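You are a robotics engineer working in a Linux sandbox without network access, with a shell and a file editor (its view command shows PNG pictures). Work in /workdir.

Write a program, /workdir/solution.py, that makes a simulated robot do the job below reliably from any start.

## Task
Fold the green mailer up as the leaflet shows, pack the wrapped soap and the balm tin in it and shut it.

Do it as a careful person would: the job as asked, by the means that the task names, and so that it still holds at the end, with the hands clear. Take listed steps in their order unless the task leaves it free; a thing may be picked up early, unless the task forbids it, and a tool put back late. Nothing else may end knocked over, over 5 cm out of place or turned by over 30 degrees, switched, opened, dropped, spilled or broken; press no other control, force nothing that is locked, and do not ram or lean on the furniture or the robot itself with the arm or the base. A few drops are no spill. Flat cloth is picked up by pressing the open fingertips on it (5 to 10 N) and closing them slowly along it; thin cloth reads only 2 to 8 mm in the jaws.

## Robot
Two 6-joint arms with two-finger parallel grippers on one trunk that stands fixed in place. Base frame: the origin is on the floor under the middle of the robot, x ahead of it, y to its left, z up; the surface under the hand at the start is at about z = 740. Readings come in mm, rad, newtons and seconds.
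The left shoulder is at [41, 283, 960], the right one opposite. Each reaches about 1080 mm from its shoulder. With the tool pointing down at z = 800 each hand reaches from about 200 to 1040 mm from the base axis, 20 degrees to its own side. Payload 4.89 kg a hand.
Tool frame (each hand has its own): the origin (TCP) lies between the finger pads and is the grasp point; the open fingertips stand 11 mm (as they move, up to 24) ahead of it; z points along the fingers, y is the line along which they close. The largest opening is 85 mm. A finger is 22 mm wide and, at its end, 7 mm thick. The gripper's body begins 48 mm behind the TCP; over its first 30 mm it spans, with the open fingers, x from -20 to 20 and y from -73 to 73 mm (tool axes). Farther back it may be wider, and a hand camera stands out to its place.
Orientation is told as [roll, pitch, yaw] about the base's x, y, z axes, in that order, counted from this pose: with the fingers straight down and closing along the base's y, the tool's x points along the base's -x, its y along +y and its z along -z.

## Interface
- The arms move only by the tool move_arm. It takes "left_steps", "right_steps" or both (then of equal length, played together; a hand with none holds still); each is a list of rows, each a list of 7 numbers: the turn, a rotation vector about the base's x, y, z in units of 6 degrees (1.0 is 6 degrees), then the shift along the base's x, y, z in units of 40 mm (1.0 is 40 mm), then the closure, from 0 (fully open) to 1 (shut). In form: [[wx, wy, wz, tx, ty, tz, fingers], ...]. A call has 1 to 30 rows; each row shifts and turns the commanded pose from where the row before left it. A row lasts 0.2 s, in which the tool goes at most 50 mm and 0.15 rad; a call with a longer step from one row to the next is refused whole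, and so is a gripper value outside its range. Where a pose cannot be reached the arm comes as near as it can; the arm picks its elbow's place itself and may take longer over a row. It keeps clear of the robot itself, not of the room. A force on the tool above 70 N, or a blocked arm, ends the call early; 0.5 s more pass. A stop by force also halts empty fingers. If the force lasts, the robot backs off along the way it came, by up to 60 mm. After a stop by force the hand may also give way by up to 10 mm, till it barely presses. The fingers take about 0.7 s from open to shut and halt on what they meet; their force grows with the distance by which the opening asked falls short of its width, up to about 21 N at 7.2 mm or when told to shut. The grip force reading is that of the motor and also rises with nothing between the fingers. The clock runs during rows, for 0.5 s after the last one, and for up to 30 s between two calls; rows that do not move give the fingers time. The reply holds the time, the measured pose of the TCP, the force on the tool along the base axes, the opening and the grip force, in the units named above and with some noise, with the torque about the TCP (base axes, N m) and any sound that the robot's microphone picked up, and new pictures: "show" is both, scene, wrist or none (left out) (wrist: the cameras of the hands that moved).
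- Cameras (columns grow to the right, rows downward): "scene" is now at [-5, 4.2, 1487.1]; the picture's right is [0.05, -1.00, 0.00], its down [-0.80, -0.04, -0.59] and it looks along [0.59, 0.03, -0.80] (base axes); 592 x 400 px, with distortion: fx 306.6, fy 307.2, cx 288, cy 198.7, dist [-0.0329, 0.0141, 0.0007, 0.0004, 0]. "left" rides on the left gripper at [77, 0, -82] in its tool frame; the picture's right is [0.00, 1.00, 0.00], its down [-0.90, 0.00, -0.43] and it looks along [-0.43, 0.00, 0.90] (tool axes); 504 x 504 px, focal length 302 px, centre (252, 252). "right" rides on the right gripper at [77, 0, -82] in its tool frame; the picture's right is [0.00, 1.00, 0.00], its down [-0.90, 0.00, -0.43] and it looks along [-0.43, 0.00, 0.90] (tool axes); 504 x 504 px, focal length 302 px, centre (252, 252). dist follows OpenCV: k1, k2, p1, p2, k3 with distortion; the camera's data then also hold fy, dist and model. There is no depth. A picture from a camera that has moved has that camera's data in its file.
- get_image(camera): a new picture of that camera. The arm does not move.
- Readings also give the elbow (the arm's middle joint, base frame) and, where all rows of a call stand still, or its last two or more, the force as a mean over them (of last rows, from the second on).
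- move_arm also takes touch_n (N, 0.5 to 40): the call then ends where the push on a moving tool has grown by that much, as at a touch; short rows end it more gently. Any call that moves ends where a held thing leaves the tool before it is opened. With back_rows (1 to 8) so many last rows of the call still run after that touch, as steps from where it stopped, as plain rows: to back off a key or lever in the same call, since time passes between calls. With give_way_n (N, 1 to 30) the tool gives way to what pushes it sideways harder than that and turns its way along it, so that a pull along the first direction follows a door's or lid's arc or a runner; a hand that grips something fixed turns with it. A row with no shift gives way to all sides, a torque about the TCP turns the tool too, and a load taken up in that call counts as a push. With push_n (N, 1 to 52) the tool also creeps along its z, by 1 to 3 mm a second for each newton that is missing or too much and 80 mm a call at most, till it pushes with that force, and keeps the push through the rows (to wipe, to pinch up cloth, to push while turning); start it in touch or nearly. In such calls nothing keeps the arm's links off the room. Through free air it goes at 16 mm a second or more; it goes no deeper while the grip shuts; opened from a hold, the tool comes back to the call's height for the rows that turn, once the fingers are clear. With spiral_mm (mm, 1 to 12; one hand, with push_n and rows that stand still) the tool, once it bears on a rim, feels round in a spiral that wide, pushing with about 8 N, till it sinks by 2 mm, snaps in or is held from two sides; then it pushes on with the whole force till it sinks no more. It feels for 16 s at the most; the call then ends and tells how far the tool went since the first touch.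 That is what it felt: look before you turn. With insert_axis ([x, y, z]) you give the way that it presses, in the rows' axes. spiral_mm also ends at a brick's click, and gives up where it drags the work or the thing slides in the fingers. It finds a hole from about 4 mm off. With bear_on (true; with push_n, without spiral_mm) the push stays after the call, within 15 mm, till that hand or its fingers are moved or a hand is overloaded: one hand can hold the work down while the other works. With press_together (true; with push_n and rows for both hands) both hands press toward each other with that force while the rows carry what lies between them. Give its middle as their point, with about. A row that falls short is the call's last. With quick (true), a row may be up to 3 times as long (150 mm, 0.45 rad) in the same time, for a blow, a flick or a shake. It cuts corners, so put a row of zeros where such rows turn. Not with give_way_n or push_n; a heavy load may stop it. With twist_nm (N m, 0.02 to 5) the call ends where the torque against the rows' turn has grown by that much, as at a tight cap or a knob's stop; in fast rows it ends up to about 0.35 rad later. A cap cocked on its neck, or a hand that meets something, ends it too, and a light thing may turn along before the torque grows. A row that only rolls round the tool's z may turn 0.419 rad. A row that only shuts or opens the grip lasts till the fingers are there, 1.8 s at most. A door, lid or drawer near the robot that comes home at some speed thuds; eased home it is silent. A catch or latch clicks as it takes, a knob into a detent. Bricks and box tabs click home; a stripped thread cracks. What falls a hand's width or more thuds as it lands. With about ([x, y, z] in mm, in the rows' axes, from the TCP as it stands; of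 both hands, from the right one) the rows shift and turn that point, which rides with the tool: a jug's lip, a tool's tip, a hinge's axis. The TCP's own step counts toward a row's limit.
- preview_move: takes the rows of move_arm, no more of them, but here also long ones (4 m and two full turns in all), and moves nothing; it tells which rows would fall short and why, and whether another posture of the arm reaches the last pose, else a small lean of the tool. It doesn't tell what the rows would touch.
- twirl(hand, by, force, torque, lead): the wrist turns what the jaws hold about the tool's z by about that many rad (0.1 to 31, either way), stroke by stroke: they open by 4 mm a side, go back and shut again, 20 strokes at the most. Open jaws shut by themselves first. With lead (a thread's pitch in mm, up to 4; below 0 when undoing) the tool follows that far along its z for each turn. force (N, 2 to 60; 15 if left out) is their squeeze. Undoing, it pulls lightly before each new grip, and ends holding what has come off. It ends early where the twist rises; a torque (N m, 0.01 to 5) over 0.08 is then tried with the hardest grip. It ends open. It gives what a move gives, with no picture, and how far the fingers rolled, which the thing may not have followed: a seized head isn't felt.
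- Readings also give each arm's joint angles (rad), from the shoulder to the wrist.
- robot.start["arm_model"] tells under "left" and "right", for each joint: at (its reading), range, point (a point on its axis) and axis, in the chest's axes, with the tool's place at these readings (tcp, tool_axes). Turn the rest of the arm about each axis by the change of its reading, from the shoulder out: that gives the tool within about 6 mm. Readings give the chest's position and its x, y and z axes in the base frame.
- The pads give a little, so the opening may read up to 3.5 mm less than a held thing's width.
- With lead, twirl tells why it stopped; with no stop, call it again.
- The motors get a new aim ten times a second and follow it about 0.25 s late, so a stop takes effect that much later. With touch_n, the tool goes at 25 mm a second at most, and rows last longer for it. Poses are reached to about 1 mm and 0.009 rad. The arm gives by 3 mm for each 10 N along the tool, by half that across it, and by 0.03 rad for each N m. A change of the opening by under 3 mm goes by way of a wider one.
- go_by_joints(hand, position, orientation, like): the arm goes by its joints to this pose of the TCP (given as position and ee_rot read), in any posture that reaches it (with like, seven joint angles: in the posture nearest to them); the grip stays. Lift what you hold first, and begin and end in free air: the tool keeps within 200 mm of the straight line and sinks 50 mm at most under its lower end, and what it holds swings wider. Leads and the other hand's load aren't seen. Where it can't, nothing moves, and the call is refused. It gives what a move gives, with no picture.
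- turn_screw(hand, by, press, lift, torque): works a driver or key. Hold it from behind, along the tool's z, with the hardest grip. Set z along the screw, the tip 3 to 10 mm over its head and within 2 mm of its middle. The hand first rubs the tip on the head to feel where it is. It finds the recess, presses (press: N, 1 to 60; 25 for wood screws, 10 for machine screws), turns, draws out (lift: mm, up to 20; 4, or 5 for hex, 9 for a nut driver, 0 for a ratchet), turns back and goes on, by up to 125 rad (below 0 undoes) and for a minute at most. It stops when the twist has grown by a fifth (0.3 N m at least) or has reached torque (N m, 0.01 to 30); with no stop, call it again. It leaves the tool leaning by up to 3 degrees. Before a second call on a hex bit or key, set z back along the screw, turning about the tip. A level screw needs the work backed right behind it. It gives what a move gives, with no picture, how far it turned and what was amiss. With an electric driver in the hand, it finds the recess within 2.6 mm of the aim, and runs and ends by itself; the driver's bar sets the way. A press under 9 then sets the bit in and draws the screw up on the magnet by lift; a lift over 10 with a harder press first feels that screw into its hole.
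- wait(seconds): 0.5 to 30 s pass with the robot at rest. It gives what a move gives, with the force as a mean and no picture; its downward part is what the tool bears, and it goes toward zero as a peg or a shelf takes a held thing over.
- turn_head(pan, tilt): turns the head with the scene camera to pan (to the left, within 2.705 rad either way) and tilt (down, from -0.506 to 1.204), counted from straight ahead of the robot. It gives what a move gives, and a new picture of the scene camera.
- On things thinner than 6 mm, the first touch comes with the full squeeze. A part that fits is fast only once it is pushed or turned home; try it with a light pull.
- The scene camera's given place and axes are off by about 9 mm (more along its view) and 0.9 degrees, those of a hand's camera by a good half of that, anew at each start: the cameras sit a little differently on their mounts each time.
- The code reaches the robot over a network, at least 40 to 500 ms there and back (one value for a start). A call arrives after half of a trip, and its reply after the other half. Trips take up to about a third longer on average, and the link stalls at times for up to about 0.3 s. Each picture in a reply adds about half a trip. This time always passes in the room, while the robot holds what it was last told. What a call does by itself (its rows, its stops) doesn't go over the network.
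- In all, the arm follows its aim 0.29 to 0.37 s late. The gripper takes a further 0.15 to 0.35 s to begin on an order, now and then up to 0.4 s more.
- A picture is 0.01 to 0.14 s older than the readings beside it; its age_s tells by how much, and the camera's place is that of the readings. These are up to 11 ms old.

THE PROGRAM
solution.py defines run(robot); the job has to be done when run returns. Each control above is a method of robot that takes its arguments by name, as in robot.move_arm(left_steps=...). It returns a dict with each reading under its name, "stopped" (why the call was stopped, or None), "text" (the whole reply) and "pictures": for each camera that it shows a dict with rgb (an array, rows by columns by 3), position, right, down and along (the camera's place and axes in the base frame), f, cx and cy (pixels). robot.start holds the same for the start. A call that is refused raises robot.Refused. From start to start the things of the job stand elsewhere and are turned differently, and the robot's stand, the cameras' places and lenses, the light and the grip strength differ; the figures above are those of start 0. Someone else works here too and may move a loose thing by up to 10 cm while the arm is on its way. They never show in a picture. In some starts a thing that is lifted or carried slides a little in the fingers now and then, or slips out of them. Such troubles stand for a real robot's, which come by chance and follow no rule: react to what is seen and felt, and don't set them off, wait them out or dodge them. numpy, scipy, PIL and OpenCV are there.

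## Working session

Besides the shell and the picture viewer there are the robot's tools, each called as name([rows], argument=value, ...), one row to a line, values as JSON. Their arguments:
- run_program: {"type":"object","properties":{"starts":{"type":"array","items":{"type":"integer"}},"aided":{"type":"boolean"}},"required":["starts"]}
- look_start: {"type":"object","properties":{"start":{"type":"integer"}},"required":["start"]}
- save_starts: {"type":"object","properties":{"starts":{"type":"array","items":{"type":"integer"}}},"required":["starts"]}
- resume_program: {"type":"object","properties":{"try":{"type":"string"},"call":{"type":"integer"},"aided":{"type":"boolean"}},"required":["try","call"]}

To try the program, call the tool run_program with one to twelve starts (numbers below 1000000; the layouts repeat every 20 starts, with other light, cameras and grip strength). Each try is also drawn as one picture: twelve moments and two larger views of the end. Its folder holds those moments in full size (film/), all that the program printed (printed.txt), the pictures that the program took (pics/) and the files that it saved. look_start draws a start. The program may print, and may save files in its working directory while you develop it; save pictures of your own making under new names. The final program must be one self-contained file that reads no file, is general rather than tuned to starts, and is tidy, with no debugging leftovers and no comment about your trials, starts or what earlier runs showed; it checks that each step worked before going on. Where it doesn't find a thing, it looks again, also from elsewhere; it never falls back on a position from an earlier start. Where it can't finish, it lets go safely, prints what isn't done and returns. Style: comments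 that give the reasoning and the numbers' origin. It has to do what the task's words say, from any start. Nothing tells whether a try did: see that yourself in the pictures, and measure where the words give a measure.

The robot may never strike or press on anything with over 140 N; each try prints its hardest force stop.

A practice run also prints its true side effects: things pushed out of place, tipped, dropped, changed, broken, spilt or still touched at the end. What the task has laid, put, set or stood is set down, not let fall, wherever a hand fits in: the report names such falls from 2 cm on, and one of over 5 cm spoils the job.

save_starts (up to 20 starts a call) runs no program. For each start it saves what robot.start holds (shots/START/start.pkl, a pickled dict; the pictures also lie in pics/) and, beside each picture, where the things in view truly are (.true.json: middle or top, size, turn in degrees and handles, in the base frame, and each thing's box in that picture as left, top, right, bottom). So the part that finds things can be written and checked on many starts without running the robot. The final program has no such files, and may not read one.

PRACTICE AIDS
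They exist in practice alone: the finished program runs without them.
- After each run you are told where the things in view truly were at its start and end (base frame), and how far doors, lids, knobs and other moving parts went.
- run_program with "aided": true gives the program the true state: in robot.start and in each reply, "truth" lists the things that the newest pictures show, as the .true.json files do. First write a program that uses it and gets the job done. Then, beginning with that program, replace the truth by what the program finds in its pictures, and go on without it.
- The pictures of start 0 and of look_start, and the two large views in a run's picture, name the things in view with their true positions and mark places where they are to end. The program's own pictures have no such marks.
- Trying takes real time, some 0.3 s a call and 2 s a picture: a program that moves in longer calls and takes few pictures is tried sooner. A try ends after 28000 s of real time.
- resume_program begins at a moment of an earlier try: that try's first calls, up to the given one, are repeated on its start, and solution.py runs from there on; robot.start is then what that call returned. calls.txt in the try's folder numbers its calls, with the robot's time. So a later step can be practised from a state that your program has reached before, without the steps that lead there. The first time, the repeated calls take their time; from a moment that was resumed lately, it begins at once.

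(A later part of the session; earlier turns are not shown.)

```bash
cd /workdir; ls dev dev/src; wc -l dev/src/*.py; cat dev/src/a_geometry.py
```

```text
dev:
base.py
brief.sh
build.sh
dbg.py
dry.py
last.sh
local.py
logs.sh
mock.py
mont.py
p1_core.py
p1_core_022.py
rect.py
src
src_026
steps.py
steps_022.py
sub.py
vt.py

dev/src:
a_geometry.py
b_vision.py
c_arms.py
d_job.py
  208 dev/src/a_geometry.py
  260 dev/src/b_vision.py
   91 dev/src/c_arms.py
  629 dev/src/d_job.py
 1188 total
"""Fold the green mailer, pack the soap and the balm tin in it and shut it.

One hand holds the card while the other folds.  The blank is first turned so that its lid points
away from the robot; all later moves are written in the mailer's own frame: origin under the middle
of its floor, x toward its right side wall, y toward its lid, z up.  Lengths are in mm, angles in
degrees and forces in N.

A crease keeps only about 0.6 of what it is bent beyond its first 9 degrees, so a panel that is to
stand at 90 degrees is bent to 160 or 170 and held there for a moment.
"""
import re

import cv2
import numpy as np
from scipy.ndimage import map_coordinates
from scipy.optimize import least_squares
from scipy.spatial.transform import Rotation

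LEFT, RIGHT = -1, 1                       # also the sign of x on that side of the mailer
HANDS = {LEFT: 'left', RIGHT: 'right'}
DOWN = np.diag([-1.0, 1.0, -1.0])         # the tool's axes with the fingers straight down
TABLE = 740.0                             # nominal height; a touch gives the true one
CARD = 1.5                                # thickness


class Failed(Exception):
    """A step that could not be done."""


# ---------------------------------------------------------------- poses of a hand

def sin(degrees):
    return np.sin(np.radians(degrees))


def cos(degrees):
    return np.cos(np.radians(degrees))


def ray(length, degrees):
    return length * np.array([cos(degrees), sin(degrees)])


def wrapped(degrees, period=360.0):
    return (degrees + period / 2) % period - period / 2


def rotation(vector):
    """The matrix of a rotation vector in degrees."""
    return cv2.Rodrigues(np.radians(np.asarray(vector, float)))[0]


def pose(x, y, z, turn=0.0, lean=(0.0, 0.0), gap=0.0):
    """A hand's pose, as numbers that can be added and interpolated.

    x, y, z is the point midway between the ends of the fingertips.  At turn 0 the hand's camera is
    on the near side (the robot's, the mailer's front) and the jaws close sideways; at 90 the camera
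    is on the right.  lean tips the wrist toward +x and +y, and gap is the opening of the jaws.
    """
    return np.array([x, y, z, turn, lean[0], lean[1], gap], float)


def raised(p, by):
    return p + pose(0, 0, by)


def with_gap(p, gap):
    return np.r_[p[:6], gap]


def mirrored(p, side):
    """A pose written for the mailer's right side, on the given side."""
    return p * [side, 1, 1, side, side, 1, 1]


def tool_axes(p):
    return rotation((-p[5], p[4], 0)) @ rotation((0, 0, p[3])) @ DOWN


def finger_reach(gap):
    """How far the fingertips stand ahead of the TCP: they swing on 57 mm links, from 24 mm to 11."""
    swing = np.arcsin(gap / 114.3 - 0.1028)
    return 24.0 + 57.15 * (np.cos(swing) - 0.9947)


def tcp(p):
    return p[:3] - tool_axes(p)[:, 2] * finger_reach(p[6])


# Corners of the shut fingers in tool axes: the 22 x 14 mm end, and the links that widen 7 mm above it.
FINGERTIP = np.array([[x, y, 0] for x in (-11, 11) for y in (-7, 7)]
                     + [[x, y, -7] for x in (-8, 8) for y in (-13.5, 13.5)], float)


def touching(point, normal, turn=0.0, lean=(0.0, 0.0)):
    """The pose in which the shut fingers touch a panel, given a point of its mid-plane."""
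    normal = np.asarray(normal, float)
    axes = tool_axes(pose(0, 0, 0, turn + 90.0, lean))
    standoff = CARD / 2 - np.min(FINGERTIP @ axes.T @ normal)
    return pose(*(point + normal * standoff), turn, lean)


class Frame:
    """Where the mailer lies.  With yaw -90 its lid points straight away from the robot."""

    def __init__(self, x, y, z, yaw):
        self.origin = np.array([x, y, z], float)
        self.yaw = wrapped(yaw + 90.0) - 90.0
        self.axes = rotation((0, 0, yaw))

    def to_base(self, points):
        return np.asarray(points, float) @ self.axes.T + self.origin

    def from_base(self, points):
        return (np.asarray(points, float) - self.origin) @ self.axes

    def pose_to_base(self, p):
        return np.r_[self.to_base(p[:3]), p[3] + self.yaw + 90.0, self.axes[:2, :2] @ p[4:6], p[6]]

    def pose_from_base(self, p):
        return np.r_[self.from_base(p[:3]), p[3] - self.yaw - 90.0, p[4:6] @ self.axes[:2, :2], p[6]]


# ---------------------------------------------------------------- the mailer's shape

class Panel:
    """One panel of the flat blank.  The outline's first two corners are the ends of its crease."""

    def __init__(self, parent, outline, flip=(1, 1)):
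        self.parent = parent
        self.corners = np.c_[np.multiply(outline, flip), np.zeros(len(outline))]
        middle = self.corners.mean(0)
        self.rim, self.along, self.outward = [], [], []      # a point every 7 mm of the outline
        for a, b in zip(self.corners, np.roll(self.corners, -1, 0)):
            length = np.linalg.norm(b - a)
            along = (b - a) / length
            outward = np.cross(along, (0, 0, 1))
            outward *= np.sign(outward @ (a - middle))
            count = max(1, int(length / 7))
            self.rim += [a + (b - a) * (k + 0.5) / count for k in range(count)]
            self.along += [along] * count
            self.outward += [outward] * count
        self.rim, self.along, self.outward = map(np.array, (self.rim, self.along, self.outward))
        self.axis = np.cross((0, 0, 1), self.outward[0])     # a positive fold lifts the panel


def blank():
    """The panels by name, parents first, as measured in pictures of the flat blank."""
    panels = {
        'floor': Panel(None, [(-90.7, -56), (90.7, -56), (90.7, 56), (-90.7, 56)]),
        'front': Panel('floor', [(-88.4, -56), (88.4, -56), (88.4, -119), (-88.4, -119)]),
        'back': Panel('floor', [(-88.4, 56), (88.4, 56), (88.4, 120.2), (-88.4, 120.2)]),
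        'lid': Panel('back', [(-82.5, 120.2), (82.5, 120.2), (82.5, 229.5), (-82.5, 229.5)]),
        'flap': Panel('lid', [(-78, 229.5), (78, 229.5), (78, 270), (72, 283), (59, 288.5),
                              (-59, 288.5), (-72, 283), (-78, 270)])}
    ear = [(88.4, 118.5), (88.4, 58.3), (136, 58.3), (140, 62.3), (140, 104), (115, 117.8)]
    outer = [(90.7, -57), (90.7, 57), (154.7, 57), (154.7, -57)]
    ridge = [(154.7, -54.2), (154.7, 54.2), (159.7, 54.2), (159.7, -54.2)]
    inner = [(159.7, -54.2), (159.7, 54.2), (221.7, 51), (221.7, -51)]
    wing = [(82.5, 225), (82.5, 122), (92, 123), (103, 128), (120, 142), (139, 168), (139, 205)]
    for side, name in HANDS.items():
        panels[name + ' front ear'] = Panel('front', ear, (side, -1))
        panels[name + ' back ear'] = Panel('back', ear, (side, 1))
        panels[name + ' outer wall'] = Panel('floor', outer, (side, 1))
        panels[name + ' ridge'] = Panel(name + ' outer wall', ridge, (side, 1))
        panels[name + ' inner wall'] = Panel(name + ' ridge', inner, (side, 1))
        panels[name + ' wing'] = Panel('lid', wing, (side, 1))
    return panels


PANELS = blank()
HUB = np.array([0.0, 55.0, 0.0])          # the flat blank fits in a circle round this point
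SWEEP = 245.0                             # that circle's radius


def placed(frame, folds):
    """For each panel, the matrix and shift that take its flat outline to the base frame."""
    places = {'floor': (frame.axes, frame.origin + (0, 0, CARD / 2))}
    for name, panel in PANELS.items():
        if panel.parent:
            axes, shift = places[panel.parent]
            bent = axes @ rotation(panel.axis * folds.get(name, 0.0))
            places[name] = bent, shift + (axes - bent) @ panel.corners[0]
    return places


class Thing:
    """A thing to be packed; tint is the colour of its top in the terms of Picture.tone."""

    def __init__(self, name, length, width, height, tint):
        self.name, self.length, self.width, self.height, self.tint = name, length, width, height, tint
        self.round = length == width

    def rim(self):
        """Points on the outline of its top, and the outward direction at each."""
        if self.round:
            outward = ray(1, np.arange(0, 360, 15)).T
            return outward * self.width / 2, outward
        spots = [(s * 0.5, t, s, 0) for s in (-1, 1) for t in np.linspace(-0.36, 0.36, 5)]
        spots += [(t, s * 0.5, 0, s) for s in (-1, 1) for t in np.linspace(-0.4, 0.4, 7)]
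        spots = np.array(spots)
        return spots[:, :2] * (self.length, self.width), spots[:, 2:]


SOAP = Thing('wrapped soap', 75.0, 48.0, 20.0, (0.14, 0.23))
TIN = Thing('balm tin', 52.0, 52.0, 18.0, (0.22, -0.17))
```

```bash
cd /workdir; cat dev/src/c_arms.py
```

```text
# ---------------------------------------------------------------- moving

class Arms:
    """Moves the hands through poses in the base frame and keeps the robot's latest reply."""

    def __init__(self, robot):
        self.robot = robot
        self.reply = robot.start
        self.clicks = 0
        self.aim = {side: self.measured(side, float(np.clip(self.opening(side), 0, 85))) for side in HANDS}

    def opening(self, side):
        return self.reply[HANDS[side] + '_opening']

    def force(self, side):
        return np.array(self.reply.get(HANDS[side] + '_mean force', self.reply[HANDS[side] + '_ft_force']))

    def measured(self, side, gap):
        axes = Rotation.from_euler('xyz', self.reply[HANDS[side] + '_ee_rot']).as_matrix() @ DOWN
        back = -axes[:, 2]
        lean = back[:2] / max(np.hypot(*back[:2]), 1e-9) * np.degrees(np.arccos(np.clip(back[2], -1, 1)))
        spin = tool_axes(pose(0, 0, 0, 0, lean)).T @ axes
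        tip = self.reply[HANDS[side] + '_position'] - back * finger_reach(gap)
        return pose(*tip, -np.degrees(np.arctan2(spin[1, 0], spin[0, 0])), lean, gap)

    def take(self, reply):
        self.reply = reply
        self.clicks += str(reply.get('heard')).count('click')

    def settle(self):
        """With both hands in free air, count on from where they come to rest, so that no error adds up."""
        self.take(self.robot.wait(seconds=0.5))
        self.aim = {side: self.measured(side, self.aim[side][6]) for side in HANDS}

    @staticmethod
    def track(start, poses, step):
        """One pose a row, the fingertips step apart, and within a row's limits of 50 mm and 8.6 degrees."""
        track = []
        for goal in poses:
            angle = abs(goal[3] - start[3]) + np.linalg.norm(goal[4:6] - start[4:6])
            way = max(np.linalg.norm(goal[:3] - start[:3]) / step, np.linalg.norm(tcp(goal) - tcp(start)) / 44.0)
            count = int(np.ceil(max(way, angle / 8.2, 1.0)))
            track += [start + (goal - start) * k / count for k in range(1, count + 1)]
            start = goal
        return track

    def row(self, side, goal):
        last, self.aim[side] = self.aim[side], goal
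        turn = Rotation.from_matrix(tool_axes(goal) @ tool_axes(last).T).as_rotvec(degrees=True)
        return [float(v) for v in (*turn / 6.0, *(tcp(goal) - tcp(last)) / 40.0, np.clip(1 - goal[6] / 85.0, 0, 1))]

    def play(self, paths, step, rest, **options):
        """Play the paths together.  Gives why that ended early, if it did, and the poses still to go."""
        tracks = {side: self.track(self.aim[side], poses, step) for side, poses in paths.items()}
        count = max(map(len, tracks.values())) + rest
        tracks = {side: tracks.get(side, [self.aim[side]]) for side in HANDS}
        tracks = {side: track + [track[-1]] * (count - len(track)) for side, track in tracks.items()}
        for first in range(0, count, 30):
            rows = {HANDS[side] + '_steps': [self.row(side, p) for p in tracks[side][first:first + 30]]
                    for side in paths}
            self.take(self.robot.move_arm(**rows, **options))
            why = self.reply['stopped']
            # After a stop, both hands count on from where they are; so does a hand that fell short.
            halted = [side for side, hand in HANDS.items() if why or hand + ' hand out of reach' in self.reply['text']]
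            if halted:
                row = re.search(r'row (\d+)', why or '')
                last = min(first + (int(row.group(1)) if row else 30), count) - 1
                for side in halted:
                    self.aim[side] = self.measured(side, tracks[side][last][6])
                return why or 'a pose was out of reach', {side: track[last:] for side, track in tracks.items()}
        return None, None

    def move(self, paths, step=40.0, rest=0):
        """Move along the paths at step mm a row (0.2 s), then stand still for rest rows.

        Card that slides between open jaws counts as a lost load and stops the call; the move goes on.
        """
        for _ in range(5):
            why, paths = self.play(paths, step, rest)
            if not why:
                return
            if 'left the tool' not in why and 'out of reach' not in why:
                break
            rest = 0
        raise Failed('a move was cut short: ' + why)

    def touch(self, side, poses, newtons):
        """Go slowly through the poses; tells whether something stopped the hand on the way."""
        return bool(self.play({side: poses}, 4.0, 0, touch_n=newtons)[0])
```

```bash
cd /workdir; sed -n 1,330p dev/src/d_job.py
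```

```text
# ---------------------------------------------------------------- the job

# Poses from which the right hand's camera looks at the mailer between its open fingers.
FRONT_VIEW = pose(60, -100, 115, 0, (10, -5), 85)
FLAP_VIEW = pose(130, 245, 110, 90, (0, 0), 85)
SIDE_VIEW = pose(185, 0, 110, 90, (10, 0), 85)
BOX_VIEW = pose(85, -60, 140, 0, (0, -33), 85)
INSIDE_VIEW = pose(10, -62, 120, 90, (0, -15), 85)
BESIDE_BOX = pose(250, -20, 130, 90, (15, 0), 85)

# Where the hands come low over the table while they fold: beside the side walls and behind the flap.
ELBOW_ROOM = [[(-320, -160, 0), (320, -160, 0), (320, 120, 0), (-320, 120, 0)],
              [(-180, 0, 0), (180, 0, 0), (180, 345, 0), (-180, 345, 0)]]
SHOULDERS = {LEFT: np.array([60.0, 420.0]), RIGHT: np.array([60.0, -420.0])}     # the arms' first axes
SQUEEZE = 9.0            # the jaws give their full force when asked for 7.2 mm less than a thing's width
TAKEN_ALONG = 0.7        # fingertips slip on card: the flat blank follows them by about this share of their way


class Job:
    def __init__(self, robot):
        self.robot = robot
        self.arms = Arms(robot)
        self.mounts = {camera: np.zeros(6) for camera in ('scene', *HANDS.values())}
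        self.table = TABLE
        self.box = None                   # the mailer's Frame
        self.folds = {}                   # the angle of each crease that has been bent
        self.places = {}                  # where each thing was last seen

    # ------------------------------------------------------------ moving and looking

    def in_base(self, side, poses):
        """Poses in the mailer's frame are written for the right hand and mirrored for the left."""
        return [self.box.pose_to_base(mirrored(p, side)) for p in poses]

    def go(self, side, poses, step=40.0, rest=0):
        self.arms.move({side: self.in_base(side, poses)}, step, rest)

    def at(self, side):
        """Where a hand is, in the terms of go."""
        return mirrored(self.box.pose_from_base(self.arms.measured(side, self.arms.aim[side][6])), side)

    def withdraw(self, *sides):
        """Take hands up over the leaflet's height of 265 mm and aside, out of the head camera's view of the work."""
        paths = {}
        for side in sides:
            up = self.arms.aim[side].copy()
            up[2] = max(up[2], self.table + 200)
            paths[side] = [up, pose(560, -50 - 370 * side, self.table + 300, gap=85)]
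        self.arms.move(paths, rest=1)
        self.arms.settle()

    def picture(self, camera):
        return Picture(camera, self.robot.get_image(camera=camera)['pictures'][camera], self.mounts[camera])

    def look(self, side, view, expected=None):
        """Find the mailer anew from a view, and with it the creases that are expected at new angles."""
        expected = expected or {}
        pictures = []
        for shift in (pose(0, 0, 0), pose(30, -15, 70)):
            self.go(side, [view + shift], rest=2)
            pictures += [self.picture(HANDS[side]), self.picture('scene')]
            box, folds, support = find_mailer(pictures, self.box, {**self.folds, **expected}, expected)
            if support >= 80:
                self.box = box
                # The other creases hardly show in the silhouette; their fitted angles would only wander.
                self.folds.update({name: folds[name] for name in folds if name in (*expected, 'front', 'back', 'flap')})
                return
        raise Failed('the mailer was not seen where it should be')

    def attempt(self, step, side, view, expected, least):
        """Do a folding step, up to three times, till its creases are seen to stand at least so far."""
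        for _ in range(3):
            step()
            self.look(side, view, expected)
            if all(self.folds[name] >= least for name in expected):
                return
        raise Failed('would not fold: ' + ', '.join(expected))

    # ------------------------------------------------------------ getting ready

    def survey(self):
        """Find the flat blank with the head camera, the hands out of the way; gives the picture."""
        self.withdraw(LEFT, RIGHT)
        for pan, tilt in ((-0.08, 0.95), (0.3, 0.85), (-0.4, 0.85)):
            self.robot.turn_head(pan=pan, tilt=tilt)
            picture = self.picture('scene')
            self.box = find_blank(picture, self.table)
            if self.box:
                return picture
        raise Failed('the flat mailer was not found')

    def calibrate(self):
        """Measure the table's height and how the cameras sit, with the blank as the target.

        A mount's error turns with the hand and the blank does not, so views at opposite turns tell
        the two apart; a low view tells a camera's tilt from its shift.
        """
        for _ in range(3):
            pictures = [self.survey()]
            for side in (LEFT, RIGHT):
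                away = self.box.to_base(HUB)[:2] - SHOULDERS[side]
                x, y = SHOULDERS[side] + away * min(1.0, 790.0 / np.linalg.norm(away))
                for height, turn in ((255, 85), (255, -85), (130, 0)):
                    self.arms.move({side: [pose(x, y, self.table + height, turn * side, gap=85)]}, rest=3)
                    pictures.append(self.picture(HANDS[side]))
                if side == LEFT:
                    self.withdraw(LEFT)
            self.feel_table()
            box = Frame(*self.box.origin[:2], self.table, self.box.yaw)
            box = fit(pictures, box, {}, calibrate=True)[0]
            if all(len(match_edges(picture, placed(box, {}), 1)[0]) >= 20 for picture in pictures):
                return
            for mount in self.mounts.values():               # the blank was moved between the pictures
                mount[:] = 0.0
        raise Failed('the cameras do not agree on where the mailer lies')

    def feel_table(self):
        above = pose(*self.box.origin[:2], TABLE + 14)
        self.arms.move({RIGHT: [raised(above, 40), above]}, 20, rest=2)
        if not self.arms.touch(RIGHT, [raised(above, -26)], 4.0):
            raise Failed('the table was not felt')
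        self.table = self.arms.aim[RIGHT][2] - CARD
        self.arms.move({RIGHT: [raised(above, 40)]})

    def arrange(self):
        """Lay the blank where both hands can work on it, its lid away, with the things clear of it."""
        goal = None
        for _ in range(16):
            picture = self.survey()
            top, edge = find_table(picture, self.table)
            goal = goal or self.work_place(top, edge)
            hub = self.box.to_base(HUB)[:2]
            shift, turn = goal.to_base(HUB)[:2] - hub, wrapped(goal.yaw - self.box.yaw)
            room = clearance(self.swept(goal, shift, turn))
            self.places = {thing: self.search(thing, picture) for thing in (TIN, SOAP)}
            in_the_way = [thing for thing, place in self.places.items() if room[cell(place)] < 45]
            if in_the_way:
                for thing in in_the_way:
                    self.set_aside(thing, (room > 75) & (clearance(~top) > 85))
            elif np.linalg.norm(shift / (15.0, 25.0)) > (2 if abs(turn) > 20 else 1):
                if abs(shift[1]) > 60:                       # first aside, off the leaflet, and only then back
                    shift[0] = min(shift[0], 0.0)
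                stroke = shift * min(1 / TAKEN_ALONG, 280.0 / np.linalg.norm(shift))
                self.rub({LEFT if hub[1] > 0 else RIGHT: [hub - 0.2 * stroke, hub + 0.8 * stroke]})
            elif abs(turn) > 7:
                half = np.clip(turn / TAKEN_ALONG / 2, -50, 50)
                self.rub({side: [hub + ray(112, a - 90 * side) for a in np.linspace(-half, half, 9)] for side in HANDS})
            else:
                return
        raise Failed('the blank could not be laid ready')

    def work_place(self, top, edge):
        """The frame to fold in.

        The finger that lifts the front wall needs 145 mm of table before the floor's middle, and the
        wrists need x over 480 to clear the trunk.  To the right of the middle, the right hand reaches
        behind the flap, and the blank can turn clear of the leaflet.
        """
        x = max(edge + 160.0, 500.0)
        room = clearance(~top & (XS[:, None] > x))
        y = max(np.arange(-130.0, -250.0, -10.0), key=lambda y: min(room[cell((x + HUB[1], y))], SWEEP + 30))
        return Frame(x, y, self.table, -90.0)

    def swept(self, goal, shift, turn):
        """The cells that the blank passes over as it is shifted and then turned, and those that the hands need."""
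        frames = [Frame(*self.box.origin[:2] + shift * part, 0, self.box.yaw) for part in np.linspace(0, 1, 8)]
        frames += [Frame(*goal.to_base(HUB) - rotation((0, 0, yaw)) @ HUB, yaw)
                   for yaw in self.box.yaw + np.linspace(0, turn, 13)]
        return drawn(goal, ELBOW_ROOM) | np.any([drawn(frame) for frame in frames], 0)

    def rub(self, strokes):
        """Draw shut fingertips along lists of x, y on the flat blank, aimed 5 mm too deep (10 N).

        They chatter as they slip, harder with speed, so they go at 60 mm/s; a stroke may end early.
        """
        paths = {side: [pose(x, y, self.table + CARD - 5) for x, y in points] for side, points in strokes.items()}
        self.arms.move({side: [raised(path[0], 180), raised(path[0], 18)] for side, path in paths.items()})
        self.arms.move({side: path[:1] for side, path in paths.items()}, 6)
        self.arms.play(paths, 12.5, 0)
        self.arms.move({side: [raised(self.arms.aim[side], 20)] for side in paths}, 10)

    # ------------------------------------------------------------ the soap and the tin

    def search(self, thing, picture=None):
        """Find a thing anywhere on the table with the head camera, looking round if need be."""
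        place = find_thing(picture, thing, self.table) if picture else None
        for pan in (0.45, -0.55, -0.08):
            if place is not None:
                return place
            self.withdraw(LEFT, RIGHT)
            self.robot.turn_head(pan=pan, tilt=0.95)
            place = find_thing(self.picture('scene'), thing, self.table)
            self.robot.turn_head(pan=-0.08, tilt=0.95)
        if place is None:
            raise Failed(f'the {thing.name} was not found')
        return place

    def hand_for(self, thing):
        return LEFT if self.places[thing][1] > self.box.origin[1] else RIGHT

    def grip_pose(self, side, place, lean):
        """The open jaws across a thing's width; camera and leaning wrist are toward the robot or away from the box."""
        turn = wrapped(place[2] - 30 * side, 180.0) + 30 * side
        return pose(*place[:2] + ray(lean / 10, turn), self.table + 3 + 11 * sin(lean), turn, ray(-lean, turn), 85)

    def holds(self, side, thing):
        return thing.width - 6 < self.arms.opening(side) < thing.width + 4

    def pick(self, thing, lean):
        """Grip a thing on the table, by a last look from close by; gives the hand that has it."""
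        for _ in range(7):
            place, side = self.places[thing], self.hand_for(thing)
            if lean and place[0] < 440:                      # so near, a leaning wrist would meet the trunk
                self.put(thing, (490, place[1]))
                continue
            above = raised(self.grip_pose(side, place, lean), 90)
            self.arms.move({side: [raised(above, 60), above]}, rest=2)
            seen = find_thing(self.picture(HANDS[side]), thing, self.table, place)
            self.places[thing] = self.search(thing) if seen is None else seen
            if seen is None or np.linalg.norm(seen[:2] - place[:2]) > 30:
                continue
            grip = self.grip_pose(side, seen, lean)
            self.arms.move({side: [raised(grip, 60), raised(grip, 26)]}, 25)
            if not self.arms.touch(side, [grip], 8.0):
                self.arms.move({side: [with_gap(grip, thing.width - SQUEEZE)]}, rest=3)
                if self.holds(side, thing):
                    return side
            self.arms.move({side: [with_gap(raised(self.arms.aim[side], 3), 85)]}, rest=2)
            self.arms.move({side: [raised(grip, 90)]})
        raise Failed(f'the {thing.name} could not be gripped')

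    def carry(self, side, thing, poses):
        """Carry a thing through the poses; tells whether it is still between the jaws."""
        self.arms.move({side: [with_gap(p, thing.width - SQUEEZE) for p in poses]}, 25)
        return self.holds(side, thing)

    def set_down(self, side, thing, poses):
        """Feel the way down through the poses and let go, unless the thing is stopped over 15 mm too high."""
        poses = [with_gap(p, thing.width - SQUEEZE) for p in (*poses[:-1], raised(poses[-1], -2.5))]
        self.arms.touch(side, poses, 4.0)
        if self.holds(side, thing) and self.arms.aim[side][2] > poses[-1][2] + 17.5:
            return False
        self.arms.move({side: [with_gap(raised(self.arms.aim[side], 1), thing.width + 8)]}, rest=2)
        return True

    def put(self, thing, spot):
        """Move a thing to another spot of the table."""
        side = self.pick(thing, 0)
        self.places[thing] = np.r_[spot, 0.0]
        down = self.grip_pose(side, self.places[thing], 0)
        if self.carry(side, thing, [raised(self.arms.aim[side], 14), raised(down, 14)]):
            if not self.set_down(side, thing, [down]):
                raise Failed(f'the {thing.name} could not be set down')
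        self.withdraw(side)

    def set_aside(self, thing, free):
        """Put a thing on the nearest free spot that its hand reaches, with room for the jaws beside the other."""
        other = self.places[TIN if thing is SOAP else SOAP]
        rows, columns = np.nonzero(free)
        spots = np.c_[XS[rows], YS[columns]]
        spots = spots[(np.linalg.norm(spots - other[:2], axis=1) > 130) & (spots[:, 0] > 450)
                      & (np.linalg.norm(spots - SHOULDERS[self.hand_for(thing)], axis=1) < 800)]
        if not len(spots):
            raise Failed(f'there is no room to set the {thing.name} aside')
        self.put(thing, spots[np.linalg.norm(spots - self.places[thing][:2], axis=1).argmin()])

    def lay_in(self, side, thing, spot):
        """Carry the gripped thing low round the wing to the box's side, and after a last look from there into it.

        The open hand fits between the side walls only within 20 mm of the middle.
        """
        def way(*points):
            return self.in_base(side, [pose(*point, 0, (0, -20)) for point in points])
        x, y, z = self.at(side)[:3] + (0, 0, 28)
        self.carry(side, thing, [raised(self.arms.aim[side], 28), *way((max(x, 250), y, z), (250, -12, z))])
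        x = np.clip(spot[0] * side, -20, 20)
        for _ in range(3):
            self.look(-side, BESIDE_BOX)
            if not self.holds(side, thing):
                return self.go(side, [raised(self.at(side), 100)])
            kept = self.carry(side, thing, way((195, -12, 84), (x, -12, 84)))
            if not kept or self.set_down(side, thing, way((x, -8, 60), (x, spot[1] + 2, CARD + 6.8))):
                return self.out_of_box(side)
            self.carry(side, thing, way((x, -12, 84), (250, -12, 84)))
        raise Failed(f'the {thing.name} does not go into the box')

    def out_of_box(self, side):
        """Up and toward the robot, from under the flap."""
        here = self.at(side)
        up = here + pose(0, -0.36, 1) * max(72 - here[2], 0)
        self.go(side, [up, up + pose(0, -30, 35)], 20)

    def seen_inside(self, side, thing):
        """A thing's x, y and turn in the mailer's frame, or None if it is not in the box."""
        for shift in (pose(0, 0, 0), pose(-25, -10, 25)):
            self.look(side, INSIDE_VIEW + shift)
            place = find_thing(self.picture(HANDS[side]), thing, self.table + CARD, self.box.origin, 75.0)
            if place is not None:
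                return np.r_[self.box.from_base((*place[:2], 0))[:2], place[2] - self.box.yaw]
        return None

    def shove(self, side, thing, place, spot):
        """Push a thing over the box's floor with the shut fingers, the hand leaning clear of walls and lid."""
        def finger(point, z):
            x, y = np.clip(point, (-72, -42), (72, 42))
            lean = -np.degrees(np.arctan([(x - np.clip(x, -30, 30)) / 60, (y + 38) / 160]))
            return mirrored(pose(x, y, z, 0, lean), side)
        heading = np.degrees(np.arctan2(*(spot - place[:2])[::-1]))
        half = np.abs(ray(0.5, heading - place[2])) @ (thing.length, thing.width)
        behind = ray((thing.width / 2 if thing.round else half) + 11, heading)
        start = place[:2] - behind - ray(8, heading)
        self.go(side, [finger(start, 110) + pose(0, -55, 0), finger(start, 70) + pose(0, -22, 0), finger(start, 28)], 25)
        if not self.arms.touch(side, self.in_base(side, [finger(start, 8)]), 5.0):
            self.go(side, [finger(spot - behind, 8)], 5, rest=1)
            self.go(side, [finger(spot - behind - ray(5, heading), 10)], 5)
        self.out_of_box(side)

    def pack(self, thing, spot, within):
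        """Lay a thing in the box, within so many mm of a spot of its floor."""
        place = None
        for _ in range(7):
            if place is None:
                side = self.pick(thing, 20)                  # leaning, the hand passes under the lid's flap
                self.lay_in(side, thing, spot)
            else:
                self.shove(side, thing, place, spot)
            place = self.seen_inside(side, thing)
            if place is None:
                self.go(side, [BESIDE_BOX])
                self.places[thing] = self.search(thing)
```

```bash
cd /workdir; sed -n 330,640p dev/src/d_job.py
```

```text
                self.places[thing] = self.search(thing)
            elif np.linalg.norm(place[:2] - spot) < within:
                self.go(side, [BESIDE_BOX])
                return
        raise Failed(f'the {thing.name} could not be laid in its place in the box')

    def fill(self):
        """Side by side, clear of where wings and flap come down, with room for a finger between them."""
        self.pack(TIN, (44, 22), 6)
        self.pack(SOAP, (-20, 1), 15)

    # ------------------------------------------------------------ holding the mailer

    def press(self, side, touch, depth=11.0):
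        """Hold the mailer down: the arm gives, so aiming 11 mm too deep presses with about 25 N."""
        self.go(side, [raised(touch, 12)])
        self.go(side, [raised(touch, -depth)], 8)
        if self.arms.force(side)[2] < 6:
            raise Failed('the holding hand does not bear on the mailer')

    def hold_floor(self, side):
        touch = touching((40, 0, CARD / 2), (0, 0, 1), 90, (18, -4))
        self.go(side, [touch + pose(25, -12, 90)])
        self.press(side, touch)

    def leave_floor(self, side):
        self.go(side, [self.at(side) + pose(25, -12, 90), pose(185, -20, 110, 90, (10, 0))])

    def hold_wall(self, side):
        """Pinch a finished side wall near its front and bear down a little, which also keeps the box from turning."""
        def astride(y, z, gap):
            return pose(88.2, y, z, 0, (0, -32), gap)
        if self.at(side)[2] < 30:                            # still astride it from locking
            self.go(side, [astride(15, 15, 14), astride(-25, 42, 20)], 8)
        else:
            self.go(side, [astride(-60, 95, 30)], rest=1)
            self.go(side, [astride(-25, 42, 30)], 15)
        self.go(side, [astride(-25, 42, 0)], rest=2)
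        self.go(side, [astride(-25, 36, 0)], 3)
        if not 3 < self.arms.opening(side) < 11:
            raise Failed('the side wall is not between the jaws')

    def leave_wall(self, side):
        here = raised(self.at(side), 1)
        self.go(side, [here, with_gap(here, 24)], 6, rest=2)
        self.go(side, [with_gap(here, 24) + pose(0, -30, 85 - here[2])], 20)

    # ------------------------------------------------------------ leaflet 2: front and back wall

    def lift_edge(self, side, crease, outward, width, turn, angle):
        """Bend a flat panel up far enough for a finger to get under it.

        No finger fits under card that lies on the table.  So the side of the pad is pushed 3.5 mm
        into the panel's free edge, at table level, and takes it up by friction round the crease.
        """
        crease, outward = np.array(crease, float), np.array(outward, float)

        def at(reach, z):
            return pose(*(crease + outward * (reach + 11.0)), z + 0.4, turn, -2.0 * outward)
        self.go(side, [at(width + 7, 55), at(width + 7, 20)])
        self.go(side, [at(width + 7, 0), at(width + 4, -1.5), at(width - 3.5, -1.5)], 6, rest=1)
        self.go(side, [at((width - 3.5) * cos(a), (width - 2) * sin(a) - 1.0) for a in range(5, angle + 1, 10)], 14)
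        self.go(side, [at(*ray(width + 8, angle - 6)), at(width + 8, width + 8)])

    def loosen_ends(self):
        """Lift the front wall and the tuck flap off the table, with the holder in line with the push."""
        self.look(RIGHT, FRONT_VIEW + pose(70, 0, 40))
        touch = touching((0, 25, CARD / 2), (0, 0, 1), 90, (25, 0))
        self.go(LEFT, [touch + pose(40, 0, 90)])
        self.press(LEFT, touch)
        self.look(RIGHT, FRONT_VIEW)
        self.attempt(lambda: self.lift_edge(RIGHT, (30, -56), (0, -1), 63, 0, 55),
                     RIGHT, FRONT_VIEW, {'front': 22}, 15)
        self.go(RIGHT, [pose(170, -100, 80), pose(170, 240, 80)])
        self.attempt(lambda: self.lift_edge(RIGHT, (20, 229.5), (0, 1), 59, 0, 65),
                     RIGHT, FLAP_VIEW, {'flap': 26}, 15)
        self.go(LEFT, [raised(self.at(LEFT), 15)])
        self.press(LEFT, touching((140, 0, CARD / 2), (0, 0, 1), 90, (30, 0)))
        self.look(RIGHT, FLAP_VIEW)

    def pull_up_back(self):
        """Stand the tuck flap up with one finger, pinch it and swing lid and back wall up as one."""
        def jaws(far_finger, gap, lean=0.0):
            return pose(-20, *(far_finger - ray(gap / 2, -lean)), 90, (0, lean), gap)

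        def on_flap(wall, lid=6):
            flap = max(88, wall * 0.75 + 52)
            return jaws((56, 0.75) + ray(64.2, wall) + ray(109.3, wall + lid) + ray(35, flap), 0, min(0, 90 - flap))
        self.go(RIGHT, [jaws((290, 55), 50)], rest=1)
        scoop = [(289, 13), *((229.5, -20) + ray(59, a) for a in (35, 48, 60, 70)), (234.5, 36)]
        self.go(RIGHT, [jaws(point, 50) for point in scoop], 10)
        self.go(RIGHT, [on_flap(0, 0)], 5, rest=3)
        self.go(RIGHT, [on_flap(a) for a in np.linspace(0, 108, 10)], 30, rest=5)
        self.go(RIGHT, [on_flap(a) for a in (96, 84, 72, 60)], 30)       # to where it will spring back
        self.go(RIGHT, [with_gap(on_flap(60), 50)], rest=2)
        self.go(RIGHT, [raised(with_gap(on_flap(60), 50), 45), pose(-20, 210, 235, 90)])

    def crease_back(self):
        """Push the raised lid forward from behind, slide down to the back wall and press that to 160 degrees."""
        def on_face(wall, along):
            return touching((-20, *((56, 0.75) + ray(along, wall))), (0, *ray(1, wall - 90)), 90, (0, 10))
        self.go(RIGHT, [pose(-20, 230, 125, 90)])
        self.go(RIGHT, [pose(-20, 150, 135, 90, (0, 5)), on_face(90, 150), on_face(105, 150), on_face(120, 145),
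                        on_face(130, 110), on_face(136, 55)], 25)
        self.go(RIGHT, [on_face(162, 52)], 4, rest=15)
        self.go(RIGHT, [pose(-20, 40, 62, 90, (0, 15)), pose(20, 120, 70, 90, (10, 15)),
                        pose(220, 190, 90, 90, (10, 0))], 30)

    def fold_back(self):
        if self.folds.get('back', 0) < 35:
            self.go(RIGHT, [FLAP_VIEW])
            self.pull_up_back()
        else:
            self.go(RIGHT, [pose(220, 230, 125, 90)])
        self.crease_back()

    def fold_front(self):
        """Get the fingertips under the lifted front wall and push it over to 160 degrees."""
        lean = (0, -30)

        def on_wall(a):
            return touching((-32, -56 - 50 * cos(a), 0.75 + 50 * sin(a)), (0, -sin(a), -cos(a)), 0, lean)
        self.go(RIGHT, [pose(170, -130, 80, 30), pose(30, -140, 40, 0, lean), pose(-32, -136, 9, 0, lean)])
        self.go(RIGHT, [pose(-32, y, z, 0, lean) for y, z in ((-118, 9), (-92, 32), (-66, 42))]
                + [on_wall(a) for a in (115, 135, 162)], 12, rest=15)
        self.go(RIGHT, [on_wall(115), pose(-32, -75, 50, 0, lean), pose(40, -110, 90, 0, (0, -20))], 30)

    def raise_long_walls(self):
        self.loosen_ends()
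        # Pressed that far, a wall bends its ears back a little on the side panels.
        self.folds.update({f'{hand} back ear': -20 for hand in HANDS.values()})
        self.attempt(self.fold_back, RIGHT, SIDE_VIEW, {'back': 90}, 75)
        self.folds.update({f'{hand} front ear': -11 for hand in HANDS.values()})
        self.attempt(self.fold_front, RIGHT, FRONT_VIEW, {'front': 87}, 75)

    # ------------------------------------------------------------ leaflet 3: the ears

    def fold_ears(self, side):
        """Sweep each ear in at its foot, where the push hardly tips its wall, and hold it at 168 degrees."""
        for end in (1, -1):
            def on_ear(a, lean, z=12):
                point = (88.4 + 38 * cos(a), end * (56 - 38 * sin(a)), z)
                return touching(point, (sin(a), end * cos(a), 0), 0, lean)
            inside = (25, -20 if end > 0 else 0)             # at the back, lean away from the lid
            self.go(side, [pose(185, end * 60, 60, 0, (45, 0)), pose(170, end * 90, 40, 0, (45, 0)),
                           pose(128, end * 92, 20, 0, (45, 0))])
            self.go(side, [on_ear(0, (45, 0), 18), on_ear(30, (45, 0), 15), on_ear(60, (45, -10)),
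                           on_ear(90, (40, -20)), *(on_ear(a, inside) for a in (115, 140, 168))], 15, rest=12)
            self.go(side, [*(on_ear(a, inside) for a in (140, 115, 85)), pose(170, end * 15, 30, 0, (45, -5))], 30)

    def turn_in_ears(self):
        self.go(LEFT, [raised(self.at(LEFT), 20), pose(200, 0, 80, 90, (20, 0))])
        for side in (LEFT, RIGHT):
            self.hold_floor(-side)
            self.look(side, SIDE_VIEW)
            ears = {f'{HANDS[side]} {end} ear': 90 for end in ('back', 'front')}
            self.attempt(lambda: self.fold_ears(side), side, SIDE_VIEW, ears, 70)
            if side == LEFT:
                self.leave_floor(RIGHT)
        self.right_long_walls()

    def right_long_walls(self):
        """Work on the ears leaves both long walls leaning out; they stay where they are pushed."""
        lean = (30, 5)
        self.go(RIGHT, [pose(200, 105, 100, 0, lean), pose(112, 105, 105, 0, lean)])
        self.go(RIGHT, [pose(112, 58, 105, 0, lean)], 12, rest=3)
        self.go(RIGHT, [pose(112, 85, 105, 0, lean), pose(190, 85, 130, 0, lean)])
        lean = (30, -25)
        self.go(RIGHT, [pose(190, -100, 100, 0, lean), pose(50, -95, 45, 0, lean)])
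        self.go(RIGHT, [touching((50, -52.5, 45), (0, -1, 0), 0, lean)], 10, rest=3)
        self.go(RIGHT, [pose(50, -95, 45, 0, lean), pose(190, -90, 90, 0, lean)])
        self.folds.update(front=88, back=88)

    # ------------------------------------------------------------ leaflet 4 and 5: the side walls

    def raise_outer_wall(self, side):
        """From under the lifted inner wall, push the side upright; it springs back to about 40 degrees."""
        def on_inner(outer, inner, lean):
            x, z = (90.7, 0.75) + ray(69, outer) + ray(36, outer + inner)
            normal_x, normal_z = ray(1, outer + inner - 90)
            return touching((x, 0, z), (normal_x, 0, normal_z), 0, (lean, -outer / 12))
        self.go(side, [pose(245, 0, 60, 30, (25, 0)), pose(245, 0, 35, 0, (35, 0)), pose(232, 0, 7, 0, (45, 0))])
        self.go(side, [pose(205, 0, 12, 0, (45, 0)), on_inner(0, 52, 45), on_inner(15, 55, 45), on_inner(30, 55, 45),
                       on_inner(45, 55, 40), on_inner(60, 58, 35), on_inner(72, 62, 30), on_inner(82, 68, 25)],
                12, rest=5)
        self.go(side, [on_inner(60, 45, 35), pose(185, 0, 75, 0, (40, -5))], 30)

    def roll_in(self, side):
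        """With the jaws astride the side, one finger stands the outer wall up and the other curls the inner one in."""
        def astride(inner, outer, y=0, lean=-13):
            span = np.subtract(inner, outer)
            x, z = np.add(inner, outer) / 2
            return pose(x, y, z, 0, (np.degrees(np.arctan2(span[1], -span[0])), lean), np.hypot(*span))
        self.go(side, [astride((190, 94), (230, 58))])
        self.go(side, [astride((135, 94), (175, 58)), astride((95, 99), (135, 60)), astride((70, 97), (108, 56)),
                       astride((55, 88), (92.5, 54))], 10)
        self.go(side, [astride((52, 70), (92.5, 54)), astride((58, 50), (92.5, 46), 5, -22)], 6)
        self.go(side, [astride((70, 37), (92.5, 37), 10, -32), astride((82.5, 28), (92.5, 28), 15, -32)], 3)

    def lock(self, side):
        """Press the ridge flat with the palm till both tabs click, which takes about 45 N.

        The 6.5 mm wall is pinched only lightly: that keeps the tabs over their slots, while a full
        pinch would take the load off the ridge.  Leaning 32 degrees keeps the fingertips off the floor.
        """
        self.arms.clicks = 0
        z = -4.0
        for gap in (5.5, 5.5, 0, 10, 0, 5.5, 0, 10, 0):
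            self.go(side, [pose(88.2, 15, z, 0, (0, -32), gap)], 3, rest=5)
            if self.arms.clicks >= 2:
                self.folds.update({f'{HANDS[side]} {part}': 90 for part in ('outer wall', 'ridge', 'inner wall')})
                return
            z -= np.clip((50 - self.arms.force(side)[2]) / 3.0, -3, 3)
        raise Failed(f'the tabs of the {HANDS[side]} wall did not click')

    def close_sides(self):
        for side in (RIGHT, LEFT):
            self.look(side, SIDE_VIEW)
            self.attempt(lambda: self.lift_edge(side, (159.7, 0), (1, 0), 62, 90, 65),
                         side, SIDE_VIEW, {HANDS[side] + ' inner wall': 24}, 15)
            self.raise_outer_wall(side)
            self.roll_in(side)
            self.lock(side)
            if side == RIGHT:
                self.hold_wall(RIGHT)
                self.leave_floor(LEFT)
        for side in (LEFT, RIGHT):
            self.leave_wall(side)
            self.look(side, BOX_VIEW)
            self.go(side, [BESIDE_BOX])

    # ------------------------------------------------------------ leaflet 6 and 7: the lid

    def fold_wing(self, side):
        """Sweep a wing round from behind, low on the lid, and hold it at 170 degrees; it then stays at 95."""
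        upright = 56 + 112 * cos(self.folds['back'])

        def on_wing(a, lean, reach=42):
            hinge = upright + np.interp(a, (0, 30, 90, 150), (0, -10, -4, 6))      # the lid gives to the push
            return touching((82.5 + reach * cos(a), hinge - reach * sin(a), 112), (sin(a), cos(a), 0), 0, lean)
        self.go(side, [pose(180, -20, 140, 0, (40, -10)), pose(180, 20, 130, 0, (55, 0)),
                       pose(175, 100, 115, 0, (55, 0)), pose(126, 100, 112, 0, (55, 0))])
        self.go(side, [on_wing(0, (55, 5)), on_wing(30, (55, 0)), on_wing(60, (50, -15)), on_wing(90, (42, -30)),
                       on_wing(115, (30, -42)), on_wing(140, (20, -50)), on_wing(170, (12, -52))], 12, rest=12)
        self.go(side, [on_wing(140, (20, -50), 50), pose(70, -15, 118, 0, (25, -45))], 25)

    def fold_wings(self):
        self.look(RIGHT, BOX_VIEW + pose(30, 0, 0))
        self.hold_wall(LEFT)
        for side in (RIGHT, LEFT):
            self.look(side, BOX_VIEW)
            self.attempt(lambda: self.fold_wing(side), side, BOX_VIEW, {HANDS[side] + ' wing': 95}, 83)
            if side == RIGHT:
                self.hold_wall(RIGHT)
                self.leave_wall(LEFT)

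    def tuck_lid(self):
        """The near fingertip sticks to the flap and steers it inside the front wall; the far one presses the lid down."""
        hinge, gap = np.array([55.0, 65.0]), 50.0

        def jaws(near_finger, lean):
            return pose(20, *(near_finger + ray(gap / 2, -lean)), 90, (0, lean), gap)

        def on_flap(lid, flap, lean):
            edge = 7.0 if lid + flap + lean < 90 else 0.0    # the tip rolls from its outer edge to its inner
            point = hinge + ray(109.3, 90 + lid) + ray(41 + edge, 90 + lid + flap) + ray(CARD / 2, lid + flap)
            return jaws(point + ray(edge, -lean), lean)

        def on_lid(lid, lean):
            return jaws(hinge + ray(62, 90 + lid) + ray(CARD / 2, lid) - ray(gap, -lean), lean)
        way = [on_flap(*a) for a in ((0, 45, 12), (15, 62, 10), (28, 85, 0), (40, 105, -18), (50, 113, -33),
                                     (62, 113, -26))]
        self.go(RIGHT, [pose(150, -20, 200, 45, (20, -15)), pose(120, 70, 235, 90, (10, 5), gap),
                        way[0] + pose(0, 50, 0)])
        self.go(RIGHT, way, 8)
        self.go(RIGHT, [on_lid(70, -14), on_lid(80, 0), on_lid(91, 8)], 4, rest=20)
        self.go(RIGHT, [raised(on_lid(91, 8), 60), pose(110, -40, 190, 45, (0, -20), gap)], 20)

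    def shut(self):
        # The holder presses on the left wall's outer edge, where the wing passes it by.
        touch = pose(97, -18, 68.5, 90, (13, -32))
        self.go(LEFT, [touch + pose(25, -40, 40), touch + pose(8, 0, 20)])
        self.press(LEFT, touch, 9)
        self.leave_wall(RIGHT)
        self.look(RIGHT, BOX_VIEW)
        self.attempt(self.tuck_lid, RIGHT, BOX_VIEW, {'lid': 90, 'flap': 88}, 78)
        self.go(LEFT, [self.at(LEFT) + pose(3, 0, 12), touch + pose(40, -20, 60)], 10)

    def run(self):
        self.calibrate()
        self.arrange()
        self.raise_long_walls()
        self.turn_in_ears()
        self.close_sides()
        self.fill()
        self.fold_wings()
        self.shut()
        self.withdraw(LEFT, RIGHT)
```

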